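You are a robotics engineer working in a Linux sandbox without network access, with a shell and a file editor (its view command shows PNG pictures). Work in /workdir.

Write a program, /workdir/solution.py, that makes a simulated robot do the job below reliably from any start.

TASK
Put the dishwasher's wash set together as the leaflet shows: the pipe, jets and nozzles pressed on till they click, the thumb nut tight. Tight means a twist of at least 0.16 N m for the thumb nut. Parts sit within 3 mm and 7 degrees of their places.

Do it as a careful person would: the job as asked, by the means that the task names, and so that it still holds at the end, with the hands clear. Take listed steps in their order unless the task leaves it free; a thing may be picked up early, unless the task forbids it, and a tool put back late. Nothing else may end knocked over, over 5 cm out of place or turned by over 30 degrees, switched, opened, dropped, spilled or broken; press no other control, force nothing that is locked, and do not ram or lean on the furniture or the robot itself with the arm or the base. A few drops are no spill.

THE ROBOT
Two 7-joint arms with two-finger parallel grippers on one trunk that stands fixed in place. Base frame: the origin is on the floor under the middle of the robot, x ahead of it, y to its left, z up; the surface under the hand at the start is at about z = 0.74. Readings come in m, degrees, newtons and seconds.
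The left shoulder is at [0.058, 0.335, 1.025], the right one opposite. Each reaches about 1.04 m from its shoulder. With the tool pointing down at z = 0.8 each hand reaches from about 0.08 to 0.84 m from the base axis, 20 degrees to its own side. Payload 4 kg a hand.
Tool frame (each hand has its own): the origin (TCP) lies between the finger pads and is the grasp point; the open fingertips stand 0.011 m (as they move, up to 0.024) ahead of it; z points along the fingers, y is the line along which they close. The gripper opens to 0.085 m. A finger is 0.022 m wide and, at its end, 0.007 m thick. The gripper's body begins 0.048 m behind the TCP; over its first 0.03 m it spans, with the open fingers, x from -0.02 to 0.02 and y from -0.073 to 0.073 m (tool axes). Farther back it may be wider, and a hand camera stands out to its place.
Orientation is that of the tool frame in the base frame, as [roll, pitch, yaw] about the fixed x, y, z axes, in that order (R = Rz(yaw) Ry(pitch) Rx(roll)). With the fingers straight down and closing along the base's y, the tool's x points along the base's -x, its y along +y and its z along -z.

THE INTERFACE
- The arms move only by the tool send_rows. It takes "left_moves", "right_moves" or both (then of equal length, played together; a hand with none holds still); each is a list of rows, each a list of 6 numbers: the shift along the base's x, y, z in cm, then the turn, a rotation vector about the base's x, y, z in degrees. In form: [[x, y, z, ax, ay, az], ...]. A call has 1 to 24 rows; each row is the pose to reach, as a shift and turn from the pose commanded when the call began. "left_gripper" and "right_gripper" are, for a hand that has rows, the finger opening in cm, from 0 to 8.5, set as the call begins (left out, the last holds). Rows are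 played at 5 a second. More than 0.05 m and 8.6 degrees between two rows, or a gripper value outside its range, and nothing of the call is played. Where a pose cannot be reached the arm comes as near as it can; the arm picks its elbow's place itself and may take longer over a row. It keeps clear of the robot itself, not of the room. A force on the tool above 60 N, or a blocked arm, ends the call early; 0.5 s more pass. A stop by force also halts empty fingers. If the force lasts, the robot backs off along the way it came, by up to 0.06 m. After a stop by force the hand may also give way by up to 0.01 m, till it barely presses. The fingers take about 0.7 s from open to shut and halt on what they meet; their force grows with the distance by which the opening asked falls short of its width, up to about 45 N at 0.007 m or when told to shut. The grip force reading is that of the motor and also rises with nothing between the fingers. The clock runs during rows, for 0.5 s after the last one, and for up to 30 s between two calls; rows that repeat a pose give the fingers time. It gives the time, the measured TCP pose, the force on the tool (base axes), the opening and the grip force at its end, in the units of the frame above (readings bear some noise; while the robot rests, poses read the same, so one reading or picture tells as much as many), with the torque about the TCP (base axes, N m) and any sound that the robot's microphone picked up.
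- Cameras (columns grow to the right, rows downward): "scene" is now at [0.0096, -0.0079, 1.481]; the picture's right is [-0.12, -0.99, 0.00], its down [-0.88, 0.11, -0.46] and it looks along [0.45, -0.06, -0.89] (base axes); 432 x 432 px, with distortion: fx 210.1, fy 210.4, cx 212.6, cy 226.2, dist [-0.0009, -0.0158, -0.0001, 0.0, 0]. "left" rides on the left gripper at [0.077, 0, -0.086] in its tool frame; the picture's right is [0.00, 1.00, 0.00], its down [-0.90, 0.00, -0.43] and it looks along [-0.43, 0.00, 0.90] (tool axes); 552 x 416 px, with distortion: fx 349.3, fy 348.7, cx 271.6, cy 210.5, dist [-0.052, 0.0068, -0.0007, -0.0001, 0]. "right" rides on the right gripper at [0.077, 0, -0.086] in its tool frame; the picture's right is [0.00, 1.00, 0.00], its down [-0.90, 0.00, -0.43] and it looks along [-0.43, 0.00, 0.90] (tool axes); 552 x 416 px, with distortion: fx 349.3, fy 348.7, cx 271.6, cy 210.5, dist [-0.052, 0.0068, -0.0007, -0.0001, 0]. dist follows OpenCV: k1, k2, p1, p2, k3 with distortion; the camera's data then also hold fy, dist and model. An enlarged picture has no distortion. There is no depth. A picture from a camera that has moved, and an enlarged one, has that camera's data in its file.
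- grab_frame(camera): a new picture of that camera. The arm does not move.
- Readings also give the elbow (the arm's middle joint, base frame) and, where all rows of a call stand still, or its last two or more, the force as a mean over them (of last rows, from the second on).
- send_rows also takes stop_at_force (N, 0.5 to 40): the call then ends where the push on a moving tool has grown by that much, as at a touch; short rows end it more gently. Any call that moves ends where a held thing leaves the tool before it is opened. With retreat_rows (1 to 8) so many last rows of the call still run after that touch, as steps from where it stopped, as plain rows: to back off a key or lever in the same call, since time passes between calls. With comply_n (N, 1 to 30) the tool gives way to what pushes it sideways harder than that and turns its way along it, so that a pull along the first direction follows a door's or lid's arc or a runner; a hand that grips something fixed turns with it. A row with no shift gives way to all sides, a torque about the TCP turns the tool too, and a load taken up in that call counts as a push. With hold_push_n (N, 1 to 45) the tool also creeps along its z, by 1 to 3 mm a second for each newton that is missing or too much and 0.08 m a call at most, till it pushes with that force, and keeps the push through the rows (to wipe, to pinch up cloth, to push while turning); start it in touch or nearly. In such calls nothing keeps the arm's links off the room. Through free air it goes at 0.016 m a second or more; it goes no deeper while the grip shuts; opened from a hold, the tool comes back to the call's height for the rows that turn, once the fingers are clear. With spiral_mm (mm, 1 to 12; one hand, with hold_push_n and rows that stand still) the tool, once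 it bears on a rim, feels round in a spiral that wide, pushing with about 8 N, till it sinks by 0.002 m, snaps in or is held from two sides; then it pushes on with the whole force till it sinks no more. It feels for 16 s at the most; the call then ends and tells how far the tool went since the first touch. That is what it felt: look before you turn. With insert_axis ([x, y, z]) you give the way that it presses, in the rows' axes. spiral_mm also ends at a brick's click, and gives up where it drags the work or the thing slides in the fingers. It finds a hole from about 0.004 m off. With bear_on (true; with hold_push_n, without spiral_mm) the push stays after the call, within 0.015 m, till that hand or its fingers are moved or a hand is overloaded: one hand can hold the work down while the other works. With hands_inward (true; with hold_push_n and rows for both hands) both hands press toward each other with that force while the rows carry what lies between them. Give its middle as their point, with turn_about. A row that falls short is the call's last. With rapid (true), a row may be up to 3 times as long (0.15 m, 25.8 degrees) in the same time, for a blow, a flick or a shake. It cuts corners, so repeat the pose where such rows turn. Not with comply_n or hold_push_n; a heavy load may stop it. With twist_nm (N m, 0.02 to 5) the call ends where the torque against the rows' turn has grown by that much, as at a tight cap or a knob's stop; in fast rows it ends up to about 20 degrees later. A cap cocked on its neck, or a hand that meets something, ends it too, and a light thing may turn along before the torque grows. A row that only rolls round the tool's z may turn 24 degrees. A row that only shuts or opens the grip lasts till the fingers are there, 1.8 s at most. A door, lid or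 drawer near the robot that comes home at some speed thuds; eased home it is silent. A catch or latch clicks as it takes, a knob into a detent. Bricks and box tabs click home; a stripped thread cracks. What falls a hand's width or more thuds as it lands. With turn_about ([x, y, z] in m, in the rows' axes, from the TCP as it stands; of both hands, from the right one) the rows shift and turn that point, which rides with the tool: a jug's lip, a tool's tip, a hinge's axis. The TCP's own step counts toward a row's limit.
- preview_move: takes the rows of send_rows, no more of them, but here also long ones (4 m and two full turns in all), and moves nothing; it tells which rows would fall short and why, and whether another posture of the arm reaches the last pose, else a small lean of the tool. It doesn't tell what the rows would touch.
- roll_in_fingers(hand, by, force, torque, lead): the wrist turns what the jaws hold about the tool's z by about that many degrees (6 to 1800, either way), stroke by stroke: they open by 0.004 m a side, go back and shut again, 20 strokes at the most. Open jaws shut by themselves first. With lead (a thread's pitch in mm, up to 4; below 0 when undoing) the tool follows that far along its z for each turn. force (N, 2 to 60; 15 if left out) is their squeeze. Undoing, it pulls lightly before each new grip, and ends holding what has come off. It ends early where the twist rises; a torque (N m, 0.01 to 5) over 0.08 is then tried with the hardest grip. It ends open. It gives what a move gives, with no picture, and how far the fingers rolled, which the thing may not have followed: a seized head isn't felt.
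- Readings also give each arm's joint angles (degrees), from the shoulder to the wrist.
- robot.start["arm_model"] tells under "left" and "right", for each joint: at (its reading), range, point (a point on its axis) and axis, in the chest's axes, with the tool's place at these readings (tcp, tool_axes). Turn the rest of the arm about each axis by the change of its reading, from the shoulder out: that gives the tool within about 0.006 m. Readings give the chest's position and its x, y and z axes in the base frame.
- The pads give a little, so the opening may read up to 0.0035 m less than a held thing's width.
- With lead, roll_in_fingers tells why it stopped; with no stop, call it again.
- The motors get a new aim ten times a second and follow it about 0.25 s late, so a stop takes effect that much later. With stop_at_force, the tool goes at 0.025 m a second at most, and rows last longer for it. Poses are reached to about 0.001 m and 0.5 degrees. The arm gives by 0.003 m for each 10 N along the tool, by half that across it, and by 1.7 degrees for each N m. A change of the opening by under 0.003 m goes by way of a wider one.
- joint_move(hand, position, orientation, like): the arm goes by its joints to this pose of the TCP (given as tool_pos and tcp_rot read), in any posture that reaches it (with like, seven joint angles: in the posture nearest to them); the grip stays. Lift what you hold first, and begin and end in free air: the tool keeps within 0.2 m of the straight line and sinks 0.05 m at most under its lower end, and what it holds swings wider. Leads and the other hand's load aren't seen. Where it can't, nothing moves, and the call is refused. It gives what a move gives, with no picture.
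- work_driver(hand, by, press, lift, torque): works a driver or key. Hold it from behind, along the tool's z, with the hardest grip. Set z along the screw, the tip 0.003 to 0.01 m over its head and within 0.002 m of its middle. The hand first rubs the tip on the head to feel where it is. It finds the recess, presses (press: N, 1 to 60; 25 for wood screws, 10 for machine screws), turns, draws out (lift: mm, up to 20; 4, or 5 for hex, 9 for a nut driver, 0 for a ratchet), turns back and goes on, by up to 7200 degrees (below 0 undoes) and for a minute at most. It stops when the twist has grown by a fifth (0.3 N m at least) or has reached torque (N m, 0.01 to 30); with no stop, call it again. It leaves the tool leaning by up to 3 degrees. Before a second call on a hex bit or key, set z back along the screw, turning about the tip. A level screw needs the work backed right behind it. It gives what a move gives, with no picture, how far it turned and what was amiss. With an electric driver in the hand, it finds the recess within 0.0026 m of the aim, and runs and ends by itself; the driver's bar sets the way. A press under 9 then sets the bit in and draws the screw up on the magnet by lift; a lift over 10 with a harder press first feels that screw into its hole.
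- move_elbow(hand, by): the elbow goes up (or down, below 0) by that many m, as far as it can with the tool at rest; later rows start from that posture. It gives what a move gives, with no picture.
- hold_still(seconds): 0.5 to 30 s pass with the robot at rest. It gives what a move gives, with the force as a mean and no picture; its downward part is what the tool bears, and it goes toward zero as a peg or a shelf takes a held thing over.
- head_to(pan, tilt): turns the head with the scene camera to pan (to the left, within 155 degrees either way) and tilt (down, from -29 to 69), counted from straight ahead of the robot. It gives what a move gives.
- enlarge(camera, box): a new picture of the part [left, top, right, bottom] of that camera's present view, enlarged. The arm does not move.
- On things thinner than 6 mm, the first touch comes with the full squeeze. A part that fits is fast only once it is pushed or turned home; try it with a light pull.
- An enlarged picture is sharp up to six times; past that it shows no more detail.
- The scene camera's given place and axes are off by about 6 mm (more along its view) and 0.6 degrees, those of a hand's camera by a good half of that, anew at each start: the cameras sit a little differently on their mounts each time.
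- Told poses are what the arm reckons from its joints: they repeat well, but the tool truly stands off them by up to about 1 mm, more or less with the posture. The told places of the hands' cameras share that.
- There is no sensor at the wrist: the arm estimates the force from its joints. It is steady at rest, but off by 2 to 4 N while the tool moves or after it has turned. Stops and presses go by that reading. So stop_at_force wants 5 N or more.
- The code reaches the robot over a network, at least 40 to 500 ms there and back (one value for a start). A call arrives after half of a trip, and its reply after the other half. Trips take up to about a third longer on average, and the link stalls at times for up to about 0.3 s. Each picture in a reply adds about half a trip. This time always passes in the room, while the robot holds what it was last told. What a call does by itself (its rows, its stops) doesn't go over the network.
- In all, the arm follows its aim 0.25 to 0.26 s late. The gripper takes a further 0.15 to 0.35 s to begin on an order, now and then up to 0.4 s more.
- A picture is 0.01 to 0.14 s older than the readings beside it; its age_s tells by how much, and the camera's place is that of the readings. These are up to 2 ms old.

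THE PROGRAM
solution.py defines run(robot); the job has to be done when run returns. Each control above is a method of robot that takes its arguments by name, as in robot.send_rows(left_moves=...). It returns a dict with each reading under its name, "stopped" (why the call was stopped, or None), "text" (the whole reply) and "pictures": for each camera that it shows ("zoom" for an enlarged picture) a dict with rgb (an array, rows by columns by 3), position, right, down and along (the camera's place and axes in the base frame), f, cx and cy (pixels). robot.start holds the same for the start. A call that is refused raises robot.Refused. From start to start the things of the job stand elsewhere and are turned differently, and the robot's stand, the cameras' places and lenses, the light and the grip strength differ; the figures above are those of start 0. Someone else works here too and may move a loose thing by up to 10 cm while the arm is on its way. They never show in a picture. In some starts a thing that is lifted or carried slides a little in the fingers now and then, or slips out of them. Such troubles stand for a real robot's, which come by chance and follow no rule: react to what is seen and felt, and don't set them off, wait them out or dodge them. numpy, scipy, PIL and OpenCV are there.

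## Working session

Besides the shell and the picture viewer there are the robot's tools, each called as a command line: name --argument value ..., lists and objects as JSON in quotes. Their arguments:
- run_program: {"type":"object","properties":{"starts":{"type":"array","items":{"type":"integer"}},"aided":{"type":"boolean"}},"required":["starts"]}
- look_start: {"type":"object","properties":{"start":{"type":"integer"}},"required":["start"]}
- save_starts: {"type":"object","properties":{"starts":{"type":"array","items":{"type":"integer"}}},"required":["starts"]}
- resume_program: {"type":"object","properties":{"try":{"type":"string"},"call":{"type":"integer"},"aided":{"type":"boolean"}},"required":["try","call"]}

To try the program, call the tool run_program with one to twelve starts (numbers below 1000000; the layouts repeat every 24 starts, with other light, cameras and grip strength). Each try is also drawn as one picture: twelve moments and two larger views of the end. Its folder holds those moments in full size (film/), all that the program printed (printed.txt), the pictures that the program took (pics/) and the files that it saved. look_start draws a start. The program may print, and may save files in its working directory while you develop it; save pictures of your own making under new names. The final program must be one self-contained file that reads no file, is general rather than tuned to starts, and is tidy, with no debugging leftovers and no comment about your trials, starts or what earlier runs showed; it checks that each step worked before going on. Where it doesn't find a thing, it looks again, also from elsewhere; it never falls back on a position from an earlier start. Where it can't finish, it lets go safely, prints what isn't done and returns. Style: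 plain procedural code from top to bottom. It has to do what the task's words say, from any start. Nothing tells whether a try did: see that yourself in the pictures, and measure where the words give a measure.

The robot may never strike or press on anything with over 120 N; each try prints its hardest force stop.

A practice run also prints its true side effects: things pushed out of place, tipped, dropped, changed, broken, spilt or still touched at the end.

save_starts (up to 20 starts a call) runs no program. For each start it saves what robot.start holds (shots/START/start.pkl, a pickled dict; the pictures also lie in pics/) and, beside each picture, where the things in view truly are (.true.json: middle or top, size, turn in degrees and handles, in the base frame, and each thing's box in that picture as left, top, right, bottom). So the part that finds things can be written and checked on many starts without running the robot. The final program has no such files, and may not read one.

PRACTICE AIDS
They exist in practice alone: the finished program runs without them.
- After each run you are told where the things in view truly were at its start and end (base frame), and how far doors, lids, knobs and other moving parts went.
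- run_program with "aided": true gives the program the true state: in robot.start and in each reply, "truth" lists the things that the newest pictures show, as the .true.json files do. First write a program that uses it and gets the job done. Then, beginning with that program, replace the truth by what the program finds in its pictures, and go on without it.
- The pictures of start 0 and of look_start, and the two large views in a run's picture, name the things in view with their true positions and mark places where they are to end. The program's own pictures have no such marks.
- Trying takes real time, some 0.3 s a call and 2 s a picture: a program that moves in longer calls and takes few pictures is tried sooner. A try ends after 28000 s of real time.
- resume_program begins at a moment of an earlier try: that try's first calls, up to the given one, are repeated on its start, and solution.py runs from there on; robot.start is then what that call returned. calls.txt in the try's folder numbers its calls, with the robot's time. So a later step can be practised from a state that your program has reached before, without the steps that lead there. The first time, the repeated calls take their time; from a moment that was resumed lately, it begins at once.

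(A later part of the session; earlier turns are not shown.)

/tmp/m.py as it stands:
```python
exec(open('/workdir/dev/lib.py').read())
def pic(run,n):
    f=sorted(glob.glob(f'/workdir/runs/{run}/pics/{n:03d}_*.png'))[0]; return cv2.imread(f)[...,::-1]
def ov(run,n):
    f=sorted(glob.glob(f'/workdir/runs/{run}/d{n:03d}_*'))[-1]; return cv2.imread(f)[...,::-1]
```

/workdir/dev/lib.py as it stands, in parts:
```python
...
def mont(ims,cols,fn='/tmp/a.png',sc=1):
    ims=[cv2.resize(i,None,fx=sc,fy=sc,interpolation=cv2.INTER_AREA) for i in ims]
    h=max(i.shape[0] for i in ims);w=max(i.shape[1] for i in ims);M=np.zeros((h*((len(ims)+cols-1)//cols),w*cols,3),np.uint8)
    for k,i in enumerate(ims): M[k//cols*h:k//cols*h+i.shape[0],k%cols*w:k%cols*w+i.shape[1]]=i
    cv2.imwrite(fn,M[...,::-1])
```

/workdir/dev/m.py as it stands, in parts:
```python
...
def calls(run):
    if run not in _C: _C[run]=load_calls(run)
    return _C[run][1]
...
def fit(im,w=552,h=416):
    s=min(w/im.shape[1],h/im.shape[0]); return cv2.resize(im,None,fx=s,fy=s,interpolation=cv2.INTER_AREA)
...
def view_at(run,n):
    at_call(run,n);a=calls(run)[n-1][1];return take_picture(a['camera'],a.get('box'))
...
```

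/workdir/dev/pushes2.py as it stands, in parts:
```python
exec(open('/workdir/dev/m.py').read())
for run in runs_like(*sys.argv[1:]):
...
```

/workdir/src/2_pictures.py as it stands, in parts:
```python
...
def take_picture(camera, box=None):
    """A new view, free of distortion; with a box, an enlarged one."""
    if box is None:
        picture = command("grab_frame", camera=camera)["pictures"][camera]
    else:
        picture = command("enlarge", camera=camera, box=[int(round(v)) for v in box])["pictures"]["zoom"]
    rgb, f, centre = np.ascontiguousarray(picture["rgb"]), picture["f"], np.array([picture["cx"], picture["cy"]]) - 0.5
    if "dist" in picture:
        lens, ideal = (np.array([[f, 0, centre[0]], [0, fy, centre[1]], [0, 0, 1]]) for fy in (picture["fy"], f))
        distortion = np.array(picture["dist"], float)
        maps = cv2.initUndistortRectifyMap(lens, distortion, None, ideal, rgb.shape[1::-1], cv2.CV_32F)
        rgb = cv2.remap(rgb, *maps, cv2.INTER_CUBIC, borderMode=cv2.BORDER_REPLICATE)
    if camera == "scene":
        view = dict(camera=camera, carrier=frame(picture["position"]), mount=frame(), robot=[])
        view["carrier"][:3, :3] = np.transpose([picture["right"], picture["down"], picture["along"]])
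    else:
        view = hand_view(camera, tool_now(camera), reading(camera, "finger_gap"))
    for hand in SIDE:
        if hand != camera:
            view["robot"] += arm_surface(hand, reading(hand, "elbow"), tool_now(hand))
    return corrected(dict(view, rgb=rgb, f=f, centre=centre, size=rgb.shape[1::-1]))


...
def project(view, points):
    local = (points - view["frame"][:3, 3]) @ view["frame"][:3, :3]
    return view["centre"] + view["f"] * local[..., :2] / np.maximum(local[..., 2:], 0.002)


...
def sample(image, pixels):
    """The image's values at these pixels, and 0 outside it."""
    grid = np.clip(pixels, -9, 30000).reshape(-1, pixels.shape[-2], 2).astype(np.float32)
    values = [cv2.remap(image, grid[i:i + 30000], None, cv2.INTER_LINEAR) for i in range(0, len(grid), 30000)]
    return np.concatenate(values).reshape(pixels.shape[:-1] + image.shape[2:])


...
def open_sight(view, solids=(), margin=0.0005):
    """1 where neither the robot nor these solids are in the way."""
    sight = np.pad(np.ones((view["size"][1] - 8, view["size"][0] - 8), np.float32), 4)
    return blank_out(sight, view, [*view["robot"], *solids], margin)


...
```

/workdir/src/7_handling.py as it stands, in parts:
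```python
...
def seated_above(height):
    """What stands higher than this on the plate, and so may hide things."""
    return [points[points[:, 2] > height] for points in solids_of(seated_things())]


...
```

View /workdir/runs/049_start130/film.png

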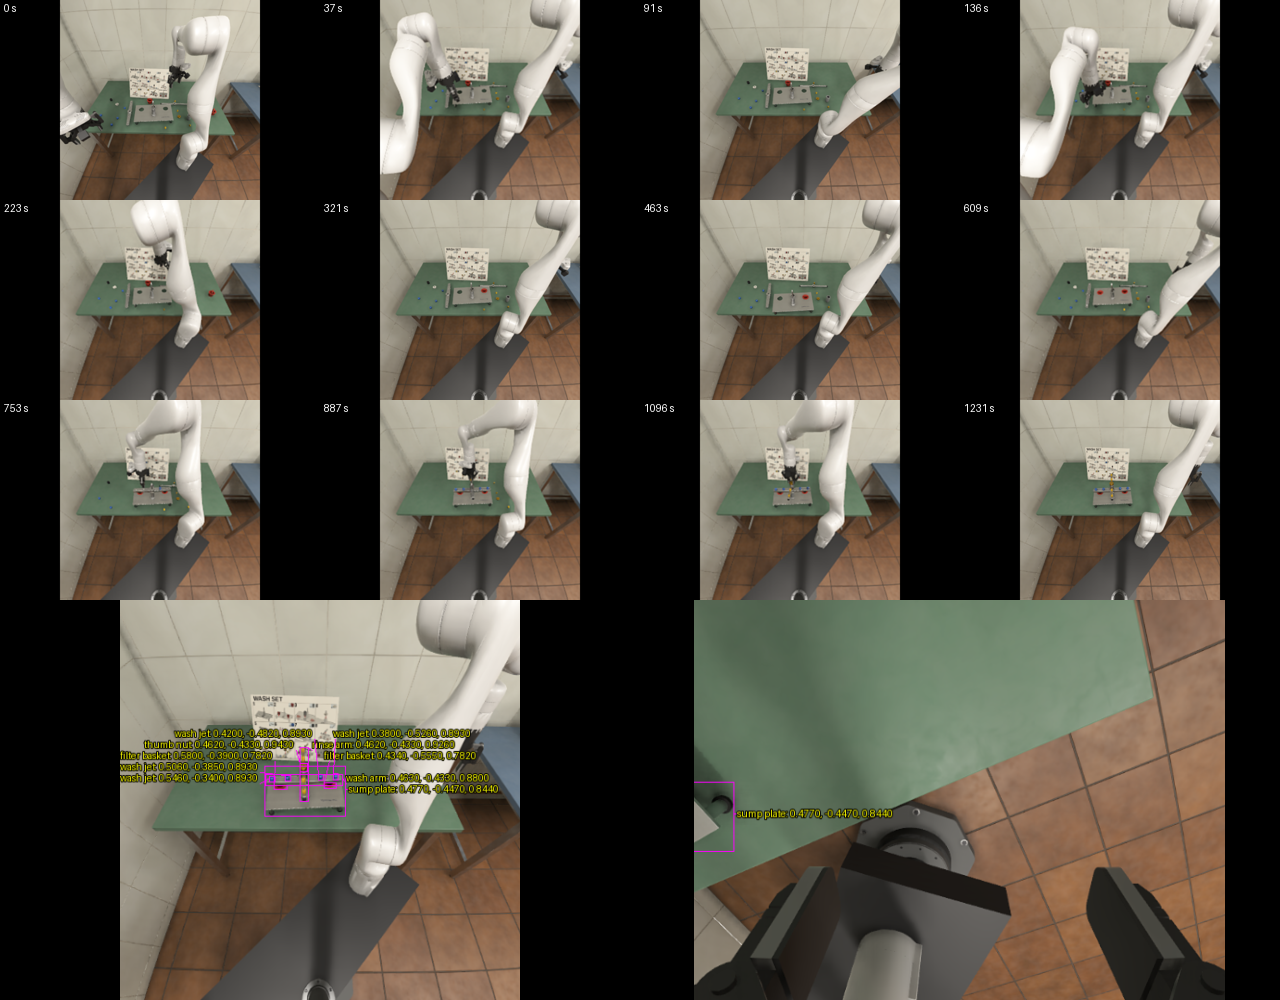

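```bash
cd /workdir && cat src/5_survey.py; python dev/show.py search park_both park
```

```text
# ---------------------------------------------------------------- surveying and measuring

def viewpoint(hand, points, distance, yaws, tilts=(-10, 5, 20, 35, 48), solids=(), side=0):
    """A score and the pose from which the hand camera sees these points best: from above or, with
    a side of 1 or -1, aslant from the left or the right."""
    target, polar = points.mean(0), []
    for yaw in heading(target - SHOULDER[hand]) + np.array(yaws):
        for tilt in tilts:
            for way in (distance, distance + 0.06):
                camera = hand_view(hand, tool_frame([0, 0, 0, yaw, tilt]))["frame"]
                polar.append(to_polar(hand, np.array([*(target - moved(camera, (0, -0.15 * way, way))), yaw, tilt])))
    poses = from_polar(hand, polar, 0.7)
    poses = poses[strain(hand, poses) < 0.9]
    best, things = (-1.0, None), obstacles()
    for pose in poses:
        view = hand_view(hand, tool_frame(pose))
        ray = view["frame"][:3, 3] - target
        score = sample(open_sight(view, solids), project(view, points)).mean()
        score -= 0.05 * strain(hand, pose) + 0.3 * (1 - unit(ray)[2]) + abs(np.linalg.norm(ray) - distance)
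        score += 0.2 * side * unit(ray) @ toward(heading(target) + 90)
        if score > best[0] and clearance(hand, [pose], WIDE_OPEN, things)[0] > 0.025:
            best = score, pose
    return best


def calibrate(hand):
    """Look at the plate from several sides to learn where it is and how the hand camera sits."""
    bring_in(hand)
    turn = np.sign(wrist_roll(hand)) or 1
    views = []
    for yaw, tilts, end in [(115, (-10, 5), 1), (40, (30, 42), -1), (-40, (15, 30, 42), 1), (-115, (-10, 5), -1)]:
        points = moved(world["plate"], plate_outline()[:, 0] * [0.7, 1, 1] + [0.06 * end, 0, 0])
        score, pose = viewpoint(hand, points, 0.33, turn * yaw + np.array([-20, 0, 20]), tilts)
        dbg("view", hand, score, pose)  #dbg
        if score > 0 and travel(hand, pose, WIDE_OPEN):
            views.append(take_picture(hand))
    if not views:
        return views
    fits = [fit_place(view, in_sight(view, plate_outline(), world["plate"]), spread_out(world["plate"], 0.03, 0.002),
                      [0.003, 0.003, 0.004, 0, 0, 1]) for view in views]
    plate = best_fit(fits)[0]
    plate[:3, 3] = [*np.median([place[:2, 3] for place, _ in fits], axis=0), TABLE_Z + PLATE_HEIGHT]
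    outlines = [in_sight(view, plate_outline(), plate) for view in views]

    def segments(x):
        place = plate @ frame(x[:3], x[3])
        return [project(corrected(view, x[4:]), moved(place, outline)) for view, outline in zip(views, outlines)]

    spread = [0.005, 0.005, 0.001, 1] + [0.004, 0.004, 0.006] + [0.5] * 3 + [0.1] * 3
    x, quality = fit_edges(views, segments, spread, [12, 8, 5, 3, 2, 1.5, 1.5])
    dbg("calibrated", hand, len(views), "q", quality, plate @ frame(x[:3], x[3]), x[4:7] * 1000, x[7:], [round(f[1], 2) for f in fits])  #dbg
    if quality > 0.6:
        world["correction"][hand], world["plate_for"][hand] = x[4:], plate @ frame(x[:3], x[3])
    return [corrected(view) for view in views]


def correct_head_camera(view, seen):
    """Correct the head camera, which saw the plate at this place, by where the plate truly is."""
    start = world["correction"]["scene"] + np.pad((world["plate"] - seen)[:3, 3] @ view["frame"][:3, :3], (0, 6))
    outline = moved(world["plate"], in_sight(view, plate_outline(), seen))
    x, quality = fit_edges([view], lambda x: [project(corrected(view, start + x), outline)],
                           [0.012] * 3 + [0.7] * 3 + [0] * 3, [6, 4, 2, 1.5, 1.5])
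    dbg("head", quality, (start + x)[:3] * 1000, x[3:6])  #dbg
    world["correction"]["scene"] = start + x if quality > 0.6 else start
    return corrected(view)


def face_table():
    """Turn the head to the middle of the table, searching for it if need be."""
    for pan in (None, 0, 60, -60):
        if pan is not None:
            command("head_to", pan=pan, tilt=50)
        world["table"] = find_table(take_picture("scene"))
        if world["table"] is not None:
            command("head_to", pan=float(heading(world["table"][:, 3])), tilt=54)
            return True
    return False


def note_fixtures(view, masks):
    world["things"] = []
    remember("plate", world["plate"], True)
    leaflet = find_leaflet(view, masks)
    if leaflet is not None:
        remember("leaflet", leaflet, True)
    note_seated()


def survey():
    """Find the table, the plate, the leaflet and the parts, and calibrate all three cameras."""
    for _ in range(3):
        if not face_table():
            continue
        world["parked"].clear()
        park_both()
        view = scan_table()
        masks = colour_masks(view)
        seen = find_plate(view, masks)
        if seen is None:
            continue
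        world["plate"] = seen
        note_fixtures(view, masks)
        far, near = sorted(SIDE, key=lambda hand: -np.linalg.norm(SHOULDER[hand] - seen[:3, 3]))
        views = calibrate(far) + calibrate(near)
        if near in world["plate_for"]:
            world["plate"] = world["plate_for"][near]
            view = correct_head_camera(view, seen)
            note_fixtures(view, masks)
            for arm in mounted_arms():
                for close_view in reversed(views):
                    if measure_swing(close_view, arm):
                        break
            for view in [view, *views]:
                note_parts(view)
            return True
    return False


def search(kind, index, near):
    """Look for a missing part, beginning near this point; tells whether it has fallen into its seat."""
    known, ruled_out = len(of_kind(kind, False)), []
    at_seat = np.linalg.norm((seat_of(None, kind, index)[:3, 3] - near)[:2]) < 0.04
    dbg("SEARCH", kind, near)  #dbg
    for count, view in enumerate(search_views(near)):
        if view is None:
            continue
        camera = view["camera"]
        if at_seat and count < 3 and sits_well(camera, kind, index, measure_seated(camera, kind, index)):
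            return True
        if len(of_kind(kind, False)) <= known:
            note_parts(view)
        while len(of_kind(kind, False)) <= known and len(ruled_out) < 3 + count:
            score, middle = spot_stray(with_clues(view, kind), kind, ruled_out)
            dbg("stray", view["camera"], score, middle)  #dbg
            if score < 0.35:
                break
            ruled_out.append(middle)
            inspect(view, kind, middle)
        if len(of_kind(kind, False)) > known:
            break
    return False

def park_both():
    for hand in SIDE:
        if hand not in world["parked"]:
            park(hand)

def park(hand):
    """Swing the arm aside, out of the other arm's way and out of the head camera's view of the table."""
    eye = frame((0, 0, 1.48), heading(world["table"][:, 3]), 40) * [1, -1, -1, 1]
    view = dict(frame=eye, f=100, centre=np.array([150, 150]))
    spots = project(view, table_spots(0.05, 0.05))
    ahead = heading(world["table"][:3, 3] - SHOULDER[hand])
    yaw = np.clip(wrist_roll(hand), -100, 100)
    swings = np.arange(30, 121, 10)
    poses = from_polar(hand, [(ahead + SIDE[hand] * swing, 0.37, TABLE_Z + 0.29, yaw, 0) for swing in swings])
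    costs = swings / 1000 + 100 * (AMPLE_ROOM - clearance(hand, poses, WIDE_OPEN, obstacles()))
    costs += np.maximum(0, 0.98 - np.linalg.norm(poses[:, :3] - SHOULDER[other_hand(hand)], axis=1))
    for i, pose in enumerate(poses):
        arm = arm_surface(hand, arm_shape(hand, pose)[0], tool_frame(pose))
        costs[i] += 1 - sample(blank_out(np.ones((300, 300), np.float32), view, arm), spots).mean()
    travel(hand, poses[costs.argmin()], WIDE_OPEN)
    world["parked"].add(hand)
```

```bash
cd /workdir && grep -n "^def " src/[1-7]*.py | sed 's/src\///; s/def //' | awk -F: '{printf "%s ", $3} END{print ""}' | fold -w 4000; sed -n 1,286p runs/049_start130/log.txt | grep -o "^[0-9]* [0-9]* seen [a-z]*\|basket [0-9.]* (1[0-9]* -8[0-9]*)" | tr '\n' ';' | cut -c1-1500
```

```text
wrap(angle, period=360) heading(vector) toward(angle) unit(vectors) frame(position=(0, 0, 0), yaw=0.0, pitch=0.0) nudge(shift=(0, 0, 0), turn=(0, 0, 0)) lean_of(place) moved(place, points) tool_frame(pose) pose_of(tool) raised(pose, height) between(a, b, step) turned(profile, centre=(0, 0)) bar(length, near, far, bottom, top) on_leaflet(across, up) build_solids() fingertip(gap) hand_boxes(gap) corners(boxes) arm_surface(hand, elbow, tool) on_plate(hand, xy=(0, 0), height=0, yaw=0) about_spindle(hand, turn, rise=0.0) table_height() of_kind(kind, seated) seated_things() mounted_arms() nearest_loose(kind, place, within) body_of(kind) radius_of(kind) bounds_of(kind) middle_of(kind, place) lowest_of(kind, place) resting_place(kind, lean, roll=0) roll_of(kind, place) at_rest(kind, place, lean) nearest_rest(kind, lean) over_plate(points, border) over_table(points, border) has_fallen(kind, place) spins_freely(kind, place) remember(kind, place, seated=False, score=SURE, inspected=False) forget(thing)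 command(name, **arguments) reading(hand, name) wrist_roll(hand) tool_now(hand) camera_frame(view, correction) corrected(view, correction=None) hand_view(hand, tool, gap=WIDE_OPEN) take_picture(camera, box=None) take_close_up(hand, point, radius) project(view, points) back_project(view, pixels, height) pixels_per_metre(view, point) sample(image, pixels) blank_out(image, view, solids, margin=0.0) solids_of(things) open_sight(view, solids=(), margin=0.0005) circle_outline(radius, height, centre=(0, 0), count=36) line_outline(a, b, step) rectangle_outline(x, y, height, step) plate_outline() arm_outlines(kind, roll=0) bar_outline(kind, roll=0) silhouette(view, pieces, place, count=60) clear_of(view, outline, place, pieces) stud_outline(view, kind, seat) face_outline(view, kind, place, bevel=0.0) part_outline(view, kind, place, bevel=0.0) in_sight(view, outline, place, solids=()) edge_field(view, blur) edge_agreement(view, field, outline, places) nearest_edges(image, segments, window) fit_edges(views, segments, spread, windows) fit_place(view, outline, guesses, freedom) best_fit(fits) spread_out(place, reach, step) colour_masks(view) find_table(view) table_spots(step, border) scan_table() best_match(view, field, inside, outsides, spots, yaws) signed(mask, sight) spots_on(view, field, step, height) find_plate(view, masks) find_leaflet(view, masks) match_arm(view, field, kind) match_upright(view, field, kind, blob) find_parts(view, masks, sight) note_parts(view) turn_to_handle(view, place) resting_places(kind) ground_spots(step) with_clues(view, kind) likeness(view, kind, places, blur, whole=True) spot_stray(view, kind, ruled_out) guess_pose(views, kind, middles) lacks_studs(view, kind, place) fit_pose(views, kind, middle) squared_up(kind, place) arm_shape(hand, poses) strain(hand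, poses) obstacles(*without) box_distance(points, place, boxes) clearance(hand, poses, gap, points, load=None) turn_between(a, b) aim_of(hand) play(hand, tools, gap=None, **options) send(hand, poses, gap=None, **options) trim_aim(hand) straight(start, goal, step=0.025) glide(hand, goal, **options) swing_hand(hand, by, step=7.6, sink=0.0, **options) set_gap(hand, gap) to_polar(hand, pose, roll=None) from_polar(hand, polar, reach=0.7255) route(hand, knots) find_route(hand, goal, gap, load) other_hand(hand) follow_route(hand, goal, gap, load) recover_posture(hand, load) travel(hand, goal, gap=None, load=None) park(hand) bring_in(hand) park_both() viewpoint(hand, points, distance, yaws, tilts=(-10, 5, 20, 35, 48), solids=(), side=0) calibrate(hand) correct_head_camera(view, seen) face_table() note_fixtures(view, masks) survey() tilted_grips(ways, tilts) carrying_grips(kind, tilts=TILTS) dragging_grips(kind) turning_grips(kind, lean, new_lean) hub_grips(kind, roll, tilts=(0,), depths=(11,), slants=(0,)) seat_of(hand, kind, index) note_seated() loose_site(kind, place, points, aslant=False) seat_site(kind, index) withdrawn(pose, site, way) lift_needed(poses, width, floor) within
_reach(hand, kind, site, width, grip) with_room(hand, kind, site, width, grip) usable_grips(kind, site, grips) plan_move(kind, source, target, grips) cheapest(plans) free_places(kind, rest, points, near, far) plan_relay(kind, source, seat, points, lean=0) plan_drag(kind, source, points) rolling_way(pose, edge) rolling_effort(hand, kind, source, width, pose, edge) plan_roll(kind, source) plan_righting(kind, source, points) plan_detour(thing, seat) plan_step(kind, index) riders() plan_push(plate, direction, way) plate_shifts() plan_swing(kind, by) plan_strokes() fit_part(view, kind, guesses, freedom, solids=())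 seated_above(height) solids_held(hand, load) fit_with_handle(view, kind, guesses, freedom, solids) measure_loose(hand, kind, place) measure_held(hand, load) note_swing(hand, kind, direction) measure_stud(hand, load, index) measure_plate(hand, load) measure_swing(view, arm) look_at_arms(hand, arms, load=None) measure_seated(hand, kind, index) sits_well(hand, kind, index, offset) look_at(points, distance, side=0) inspect(view, kind, middle) search_views(near) search(kind, index, near) holds(hand, width) height_above(hand, pose) grip_at(hand, pose, width, above=None) let_go(hand, width, rise) aim_grip(plan) take_hold(plan) pose_for(load, place, near) carry(hand, load, pose) set_down(hand, load, site, near) put_back(plan, load) drag(plan, load) roll_over(plan) push_home(hand, kind, goal, drop, attempt) put_on(plan, load, index) leave_seated(plan, load, index) turn_arms(goals) push_plate(direction, way) put_plate_back() stroke_left(hand, first, sweep) turn_nut(hand, first, sweep) tighten_nut() 
27 60 seen scene;27 60 seen left;27 60 seen left;27 60 seen left;27 60 seen left;27 60 seen right;27 60 seen right;27 60 seen right;27 60 seen right;29 72 seen right;31 79 seen right;33 85 seen right;38 91 seen scene;40 101 seen right;42 106 seen right;44 113 seen right;47 123 seen right;51 136 seen left;53 141 seen left;57 155 seen right;61 168 seen left;64 177 seen left;68 191 seen right;70 197 seen right;72 203 seen right;74 209 seen right;76 218 seen right;78 223 seen right;80 231 seen right;82 238 seen right;84 247 seen right;87 257 seen right;90 268 seen right;92 273 seen right;106 298 seen right;108 305 seen right;111 314 seen right;116 321 seen scene;119 332 seen right;121 336 seen right;123 342 seen right;126 351 seen right;128 357 seen right;130 363 seen right;132 369 seen right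;135 377 seen right;138 387 seen right;140 393 seen right;142 401 seen right;144 408 seen right;146 413 seen right;148 423 seen right;150 431 seen right;152 437 seen right;184 508 seen scene;184 508 seen left;184 508 seen left;184 508 seen left;184 508 seen left;basket 0.65 (126 -861);184 508 seen right;184 508 seen right;184 508 seen right;184 508 seen right;187 521 seen right;basket 0.88 (127 -860);234 627 seen scene;234 627 seen left;234 627 seen left;234 627 seen left;234 627 seen left;234 627 seen right;234 627 seen right;234 627 seen right;234 627 seen right;
```

```bash
cd /workdir && python dev/show.py search_views look_at table_spots scan_table find_table note_parts find_parts ground_spots with_clues spot_stray over_table; grep -n "^TABLE" src/1_geometry.py; sed -n 1,40p dev/m.py
```

```text
def search_views(near):
    """Views of the ground around this point, then of the whole table, then of what is still unseen."""
    spots = ground_spots(0.02)
    spots = spots[~over_plate(spots, 0.015) | (spots[:, 2] > table_height() + 0.02)]
    spots = spots[np.argsort(np.linalg.norm((spots - near)[:, :2], axis=1))]
    for side in (0, 1, -1):
        yield look_at(spots[:80], 0.3, side)
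    park_both()
    yield scan_table()
    for _ in range(30):
        if len(spots):
            level, ways = np.abs(spots[:, 2] - spots[0, 2]) < 0.01, np.linalg.norm(spots - spots[0], axis=1)
            view, seen = look_at(spots[level & (ways < 0.14)], 0.33), ways < 0.03
            if view:
                seen |= sample(open_sight(view, seated_above(spots[0, 2] + 0.01), 0.005), project(view, spots)) > 0.5
            spots = spots[~(level & seen)]
            yield view

def look_at(points, distance, side=0):
    """Bring a hand camera to where it sees these points; returns its view, or None."""
    solids = seated_above(points[:, 2].max() + 0.01)
    ways = {hand: viewpoint(hand, points, distance, range(-120, 121, 30), solids=solids, side=side) for hand in SIDE}
    parked, calibrated = world["parked"], world["plate_for"]
    hand = max(ways, key=lambda hand: ways[hand][0] - 0.12 * (hand in parked) + 0.1 * (hand in calibrated))
    if ways[hand][0] < 0:
        return None
    bring_in(hand)
    return take_picture(hand) if travel(hand, ways[hand][1], WIDE_OPEN) else None

def table_spots(step, border):
    xs, ys = (np.arange(border - extent, extent - border, step) for extent in TABLE_HALF)
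    return moved(world["table"], np.stack(np.meshgrid(xs, ys, 0), -1).reshape(-1, 3))

def scan_table():
    """One large, sharp view of the whole table, pieced together from enlarged head pictures."""
    whole = take_picture("scene")
    table = find_table(whole)
    world["table"] = world["table"] if table is None else table
    size = np.array(whole["size"])
    spots = table_spots(0.03, 0)
    pixels = np.clip(project(whole, np.vstack([spots, spots + [0, 0, 0.06]])), 0, size)
    low, high = pixels.min(0), pixels.max(0)
    zoom = 3.2
    side = size[0] / zoom
    mosaic = dict(whole, f=zoom * whole["f"], centre=zoom * (whole["centre"] - low),
                  size=tuple(map(int, zoom * (high - low))))
    tiles = [whole]
    for x in between([low[0] - 3], [max(low[0], high[0] - side) + 3], side - 8)[:, 0]:
        column = pixels[(pixels[:, 0] >= x) & (pixels[:, 0] <= x + side), 1]
        for y in np.arange(column.max() + 3, column.min() + 8, 8 - side):
            corner = np.clip([x, y - side], 0, size - side)
            tiles.append(take_picture("scene", [*corner, *(corner + side)]))
    mosaic["rgb"] = np.zeros((*mosaic["size"][::-1], 3), np.uint8)
    for tile in tiles:
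        scale = mosaic["f"] / tile["f"]
        warp = np.column_stack([scale * np.eye(2), mosaic["centre"] - scale * tile["centre"]])
        cv2.warpAffine(tile["rgb"], warp, mosaic["size"], mosaic["rgb"], borderMode=cv2.BORDER_TRANSPARENT)
    return mosaic

def find_table(view):
    """The table's frame, with x pointing away from the robot, or None."""
    masks = colour_masks(view)
    if masks is None:
        return None
    field = signed(masks["table"], open_sight(view))
    middle = np.median(back_project(view, np.argwhere(masks["table"])[:, ::-1], TABLE_Z), axis=0)
    score, place = 0, frame(middle, heading(middle))
    for size in (1, 0.3, 0.1):
        band = 6 + 40 * size
        inside, outside = (rectangle_outline(*(TABLE_HALF / MM + side * band), 0, 20)[:, 0] for side in (-1, 1))
        spots = np.array(spread_out(place, 0.4 * size, 0.02 * size))[:, :3, 3]
        yaws = heading(place[:, 0]) + size * np.arange(-78, 79, 3)
        score, place = best_match(view, field, inside, [outside], spots, yaws)
    dbg("table", place, score)  #dbg
    return place if score > 0.1 else None

def note_parts(view):
    """Bring the list of loose parts up to date with what this view shows."""
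    masks = colour_masks(view)
    if masks is None:
        return
    sight = open_sight(view, solids_of(seated_things()), 0.003)
    for thing in world["things"]:
        bare = sample(masks["table"] * sight, project(view, np.vstack(solids_of([thing])))).mean()
        if bare > 0.75 and not thing["seated"]:
            forget(thing)
    for kind, place, score in find_parts(view, masks, sight):
        known = nearest_loose(kind, place, 2 * radius_of(kind))
        if known is None or score >= known["score"]:
            forget(known)
            remember(kind, turn_to_handle(view, place) if kind == "basket" else place, score=score)
    for kind, count in world["needed"].items():
        for thing in sorted(of_kind(kind, False)[::-1], key=lambda thing: -thing["score"])[count:]:
            if count < 2 or thing["score"] < SURE:
                forget(thing)
    dbg_things(view)  #dbg

def find_parts(view, masks, sight):
    """The loose parts that this view shows, as (kind, place, score)."""
    found, sight = [], sight.copy()
    for kind in ARMS:
        if world["needed"][kind]:
            score, place = match_arm(view, signed(masks["steel"], sight), kind)
            dbg_note(kind, score, place)  #dbg
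            if score > 0.7:
                found.append((kind, place, score))
            arms = [dict(kind=kind, place=place)] if score > 0.7 else of_kind(kind, False)
            blank_out(sight, view, solids_of(arms), 0.003)
    matches = []
    table_top = np.vstack([table_spots(0.02, -0.02) + [0, 0, z] for z in (0, 0.07)])
    on_table = blank_out(np.ones_like(sight), view, [table_top]) < sight
    for kind, part in PARTS.items():
        if kind not in ARMS and world["needed"][kind]:
            field = signed(ndimage.binary_fill_holes(masks[part["colour"]] & on_table), sight)
            count, labels, stats, _ = cv2.connectedComponentsWithStats((field > 0.2).astype(np.uint8))
            matches += [(*match_upright(view, field, kind, np.argwhere(labels == i)[:, ::-1]), kind)
                        for i in range(1, count) if stats[i, cv2.CC_STAT_AREA] > 20]
    for score, place, kind in sorted(matches, key=lambda match: -match[0]):
        taken = sum(other[0] == kind for other in found)
        if score > 0.45: dbg_note(kind, score, place)  #dbg
        if score > 0.6 and taken < world["needed"][kind]:
            solids = solids_of([dict(kind=kind, place=place)])
            if sample(sight, project(view, np.vstack(solids))).mean() > 0.5:
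                found.append((kind, place, score))
                blank_out(sight, view, solids)
    return found

def ground_spots(step):
    """Spots all over the table, the plate and the seated wash arm."""
    spots = table_spots(step, 0.003) + [0, 0, table_height() - TABLE_Z]
    levels = [spots, spots[over_plate(spots, 0)] + [0, 0, PLATE_HEIGHT]]
    for arm in of_kind("wash arm", True):
        length, width, _, top = np.array(PARTS["wash arm"]["bar"]) * MM
        x, y, z = moved(np.linalg.inv(arm["place"]), spots).T
        levels.append(spots[(np.abs(x) < length) & (np.abs(y) < width)] + [0, 0, top - z[0]])
    return np.vstack(levels)

def with_clues(view, kind):
    """The view with a mask of where no known thing could be taken for this part, and one of its colour there."""
    colours = {other: part["colour"] for other, part in PARTS.items() if part["colour"] in ("red", "blue", "yellow")}
    alike = [thing for thing in world["things"]
             if colours.get(thing["kind"]) == colours.get(kind) or thing["kind"] == "leaflet"]
    solids = [moved(thing["place"], points) for thing in alike for i, points in enumerate(SOLIDS[thing["kind"]])
              if not (thing["seated"] and (thing["kind"], i) in FLAT_PIECES)]
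    unknown, masks = open_sight(view, solids, 0.001), colour_masks(view)
    return dict(view, unknown=unknown, colour=unknown * (masks[PARTS[kind]["colour"]] if masks else 1))

def spot_stray(view, kind, ruled_out):
    """The score and the middle of what looks most like a stray part of this kind in the view."""
    spots, rests = ground_spots(0.002), resting_places(kind)
    if kind in ARMS:
        # On its side, either arm is about as slim as the rinse arm.
        score, place = match_arm(view, signed(view["colour"], view["unknown"]), "rinse arm")
        if score > 0.65 and all(np.linalg.norm(place[:2, 3] - point[:2]) > 0.015 for point in ruled_out):
            return score, middle_of(kind, place)
        rests = [rest for rest in rests[::24] if roll_of(kind, rest) != 90]
    for point in ruled_out:
        spots = spots[np.linalg.norm((spots - point)[:, :2], axis=1) > 0.015]
    eye = view["frame"][:3, 3]
    crossing = spots + (eye - spots) * ((world["plate"][2, 3] - spots[:, 2]) / (eye - spots)[:, 2])[:, None]
    spots, places = spots[~over_plate(crossing, 0.005) | (spots[:, 2] > table_height() + 0.02)], []
    colour = cv2.blur(view["colour"], (11, 11))
    for rest in rests:
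        likely = spots[sample(colour, project(view, spots[:, None] + middle_of(kind, rest)))[:, 0] > 0.3]
        places.append(nudge(likely, 0 * likely) @ rest if len(likely) else np.zeros((0, 4, 4)))
    places = np.vstack(places)
    if not len(places):
        return 0.0, None
    scores = likeness(view, kind, places, 1.5, False)
    return scores.max(), middle_of(kind, places[scores.argmax()])

def over_table(points, border):
    return (np.abs(moved(np.linalg.inv(world["table"]), points)[..., :2]) < TABLE_HALF - border).all(-1)

19:TABLE_Z, TABLE_HALF = 0.74, np.array([0.378, 0.65])
exec(open('/workdir/dev/lib.py').read())
_C={}
def calls(run):
    if run not in _C: _C[run]=load_calls(run)
    return _C[run][1]
def pic(run,n):
    return list(decode(calls(run)[n-1][2])['pictures'].values())[0]['rgb']
def ov(run,n,k=-1):
    f=sorted(glob.glob(f'/workdir/runs/{run}/d{n:03d}_*'))[k]; return cv2.imread(f)[...,::-1]
def fit(im,w=552,h=416):
    s=min(w/im.shape[1],h/im.shape[0]); return cv2.resize(im,None,fx=s,fy=s,interpolation=cv2.INTER_AREA)
for _f in ('/tmp/a.png','/tmp/b.png'):
    if os.path.exists(_f): os.remove(_f)
import re
def at_call(run,n):
    """world as at the last state before call n, with the robot about to replay call n"""
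    calls(run);start,C=_C[run]
    st=[f for f in sorted(glob.glob(f'/workdir/runs/{run}/state*.pkl')) if int(f[-7:-4])>0]
    f=([f for f in st if int(f[-7:-4])<n] or st[:1])[-1]
    world.clear();world.update(pickle.load(open(f,'rb')));rb=Replay(start,C);rb.i=n-1
    world.update(robot=rb,reading=[c[2] for c in C[:n] if 'left_tool_pos' in c[2]][-1]);DBG.update(log=False,n=n-1)
    world.setdefault('setbacks',[])
    if isinstance(world['table'],tuple): world['table']=world['table'][0]
def view_at(run,n):
    at_call(run,n);a=calls(run)[n-1][1];return take_picture(a['camera'],a.get('box'))
def logged(pattern,runs):
    for run in runs:
        for l in open(f'/workdir/runs/{run}/log.txt'):
            if re.search(pattern,l): yield run,int(l.split()[0]),l.strip()
def parse_place(l):
    x,y,z,yaw=map(float,re.search(r'<(\S+) (\S+) (\S+) y(\S+)',l).groups());return frame(np.array([x,y,z])*MM,yaw)
def runs_like(*p): return [os.path.basename(d) for q in p for d in sorted(glob.glob('/workdir/runs/'+q+'*'))]
outdir()
```

```bash
cd /workdir && cat > /tmp/t.py <<'E'
exec(open('/workdir/dev/m.py').read())
run='049_start130';C=calls(run);P=np.array([[.126,-.861,.74],[.126,-.861,.79]])
ims=[]
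for n in range(28,153):
    c=C[n-1]
    if c[0] in('grab_frame','enlarge'):
        v=view_at(run,n);px=project(v,P)
        inside=((px>-30)&(px<np.array(v['size'])+30)).all(1).any()
        if inside:
            s=sample(open_sight(v,seated_above(.75),.005),px)
            print(n,c[0],v['camera'],px.round(),s.round(2),round(np.linalg.norm(v['frame'][:3,3]-P[0]),2))
            im=v['rgb'].copy();cv2.circle(im,tuple(int(a) for a in px[0]),25,(255,255,0),1);cv2.putText(im,str(n),(5,25),0,.8,(255,255,255),2);ims.append(fit(im,400,300))
print([n for n in range(28,153) if C[n-1][0]=='grab_frame'])
mont(ims[:12],4)
E
python /tmp/t.py
```

```text
31 grab_frame right [[235. 434.]
 [233. 464.]] [0. 0.] 0.81
35 grab_frame scene [[324. 206.]
 [329. 198.]] [0. 0.] 1.11
38 enlarge scene [[230. 279.]
 [245. 254.]] [0. 0.] 1.11
44 grab_frame right [[ 12. 415.]
 [ -6. 446.]] [0. 0.] 0.88
61 grab_frame left [[456. 419.]
 [467. 445.]] [0. 0.] 0.95
108 grab_frame right [[236. 433.]
 [233. 463.]] [0. 0.] 0.81
113 grab_frame scene [[324. 206.]
 [329. 198.]] [0. 0.] 1.11
116 enlarge scene [[229. 282.]
 [245. 257.]] [0. 0.] 1.11
123 grab_frame right [[  7. 416.]
 [-11. 448.]] [0. 0.] 0.87
130 grab_frame right [[455. 353.]
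 [468. 381.]] [0. 0.] 0.72
140 grab_frame right [[483. 371.]
 [506. 402.]] [0. 0.] 0.61
[29, 31, 33, 35, 40, 42, 44, 47, 51, 53, 57, 61, 64, 68, 70, 72, 74, 76, 78, 80, 82, 84, 87, 90, 92, 99, 106, 108, 111, 113, 119, 121, 123, 126, 128, 130, 132, 135, 138, 140, 142, 144, 146, 148, 150, 152]
```

View /tmp/a.png

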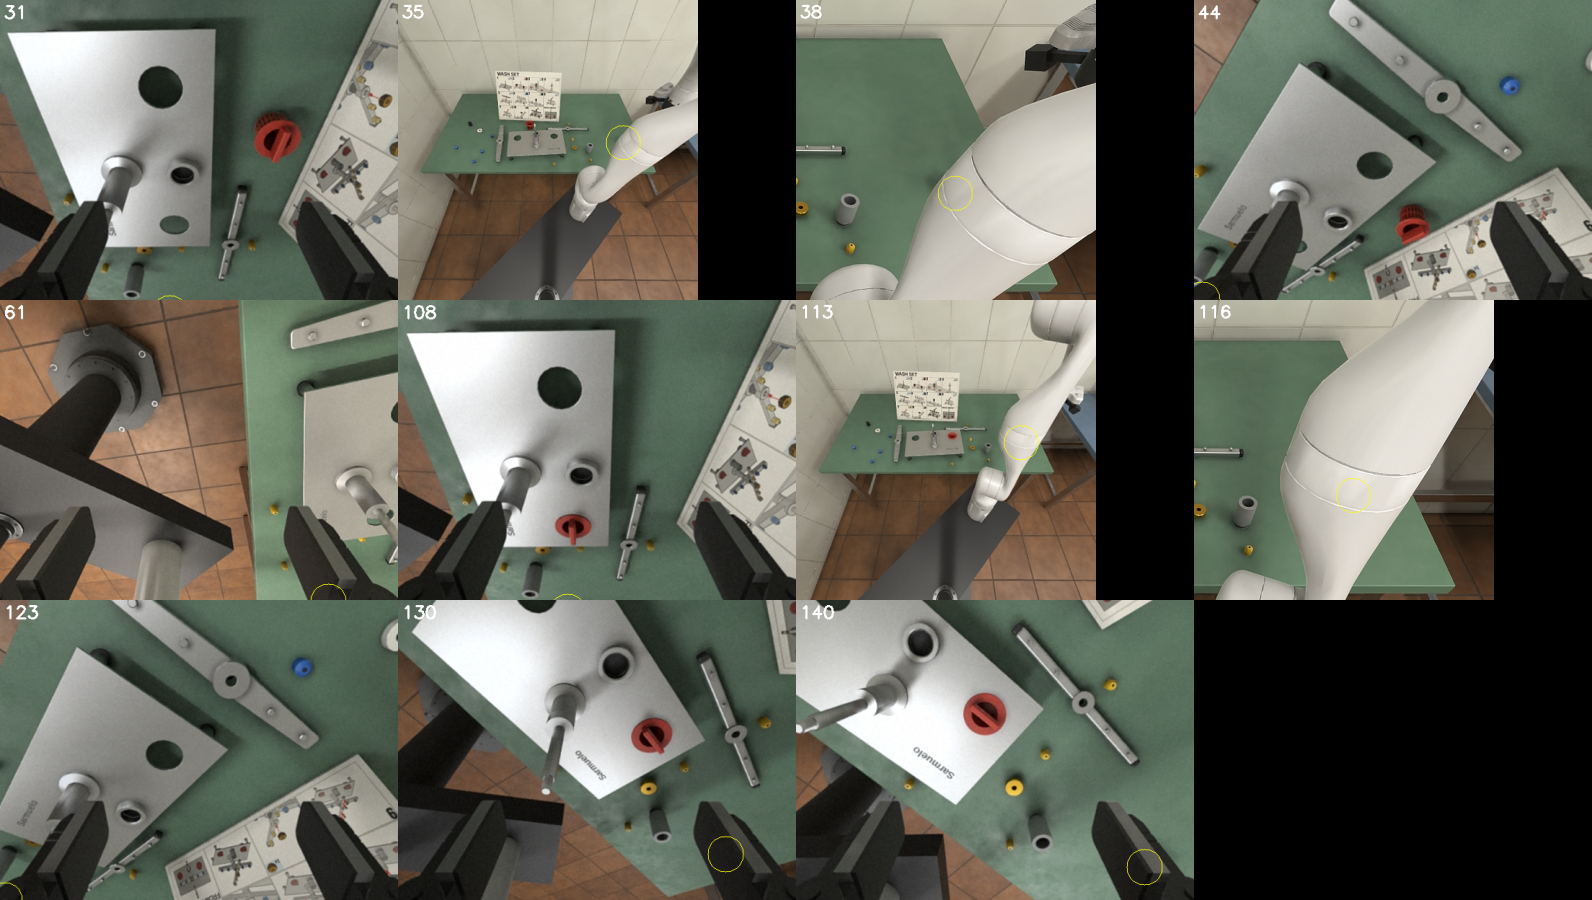

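```bash
cd /workdir && cat dev/ed.py && head -18 src/1_geometry.py | tail -10 && python dev/show.py pixels_per_metre seated_above hand_view open_sight && grep -n "def search_views" src/*.py && grep -n "def turn_nut" src/*.py && diff -rq src data/src_ctx_e; ls data | head -30
```

```text
import glob
def rep(old,new,count=1):
    hits=[p for p in sorted(glob.glob('/workdir/src/*.py')) if old in open(p).read()]
    n=sum(open(p).read().count(old) for p in hits)
    assert n>=1 and (count is None or n==count),(n,old[:80])
    for p in hits:
        s=open(p).read().replace(old,new);open(p,'w').write(s)
def setfn(name,code):
    import re
    for p in sorted(glob.glob('/workdir/src/*.py')):
        s=open(p).read();m=re.search(r'^def %s\(.*?(?=^\S|\Z)'%name,s,re.S|re.M)
        if m:
            open(p,'w').write(s[:m.start()]+(code.strip('\n')+'\n\n\n' if code.strip() else '')+s[m.end():]);return
    assert 0,name
underside; the plate's frame is at the middle of its top, with x along its length.
"""
from itertools import islice, product

import cv2
import numpy as np
from scipy import ndimage
from scipy.spatial.transform import Rotation

MM = 0.001
def pixels_per_metre(view, point):
    return view["f"] / np.linalg.norm(point - view["frame"][:3, 3])

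def seated_above(height):
    """What stands higher than this on the plate, and so may hide things."""
    return [points[points[:, 2] > height] for points in solids_of(seated_things())]

def hand_view(hand, tool, gap=WIDE_OPEN):
    """The hand camera's view from this tool frame, still without a picture."""
    lens = world["robot"].start["pictures"][hand]
    mount = frame(CAMERA_POSITION, 0, CAMERA_PITCH) @ frame(yaw=90)
    gripper = list(moved(tool, corners(hand_boxes(gap)[:11])))
    return corrected(dict(camera=hand, carrier=tool, mount=mount, f=lens["f"], size=lens["rgb"].shape[1::-1],
                          centre=np.array([lens["cx"], lens["cy"]]) - 0.5, robot=gripper))

def open_sight(view, solids=(), margin=0.0005):
    """1 where neither the robot nor these solids are in the way."""
    sight = np.pad(np.ones((view["size"][1] - 8, view["size"][0] - 8), np.float32), 4)
    return blank_out(sight, view, [*view["robot"], *solids], margin)

src/7_handling.py:190:def search_views(near):
src/7_handling.py:488:def turn_nut(hand, first, sweep):
Files src/1_geometry.py and data/src_ctx_e/1_geometry.py differ
Files src/2_pictures.py and data/src_ctx_e/2_pictures.py differ
Files src/3_finding.py and data/src_ctx_e/3_finding.py differ
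Files src/4_motion.py and data/src_ctx_e/4_motion.py differ
Files src/5_survey.py and data/src_ctx_e/5_survey.py differ
Files src/6_planning.py and data/src_ctx_e/6_planning.py differ
Files src/7_handling.py and data/src_ctx_e/7_handling.py differ
Files src/8_job.py and data/src_ctx_e/8_job.py differ
010_start2.pkl
011_start2.pkl
011_start3.pkl
011_start5.pkl
011_start6.pkl
src_ctx_a
src_ctx_b
src_ctx_c
src_ctx_d
src_ctx_e
```

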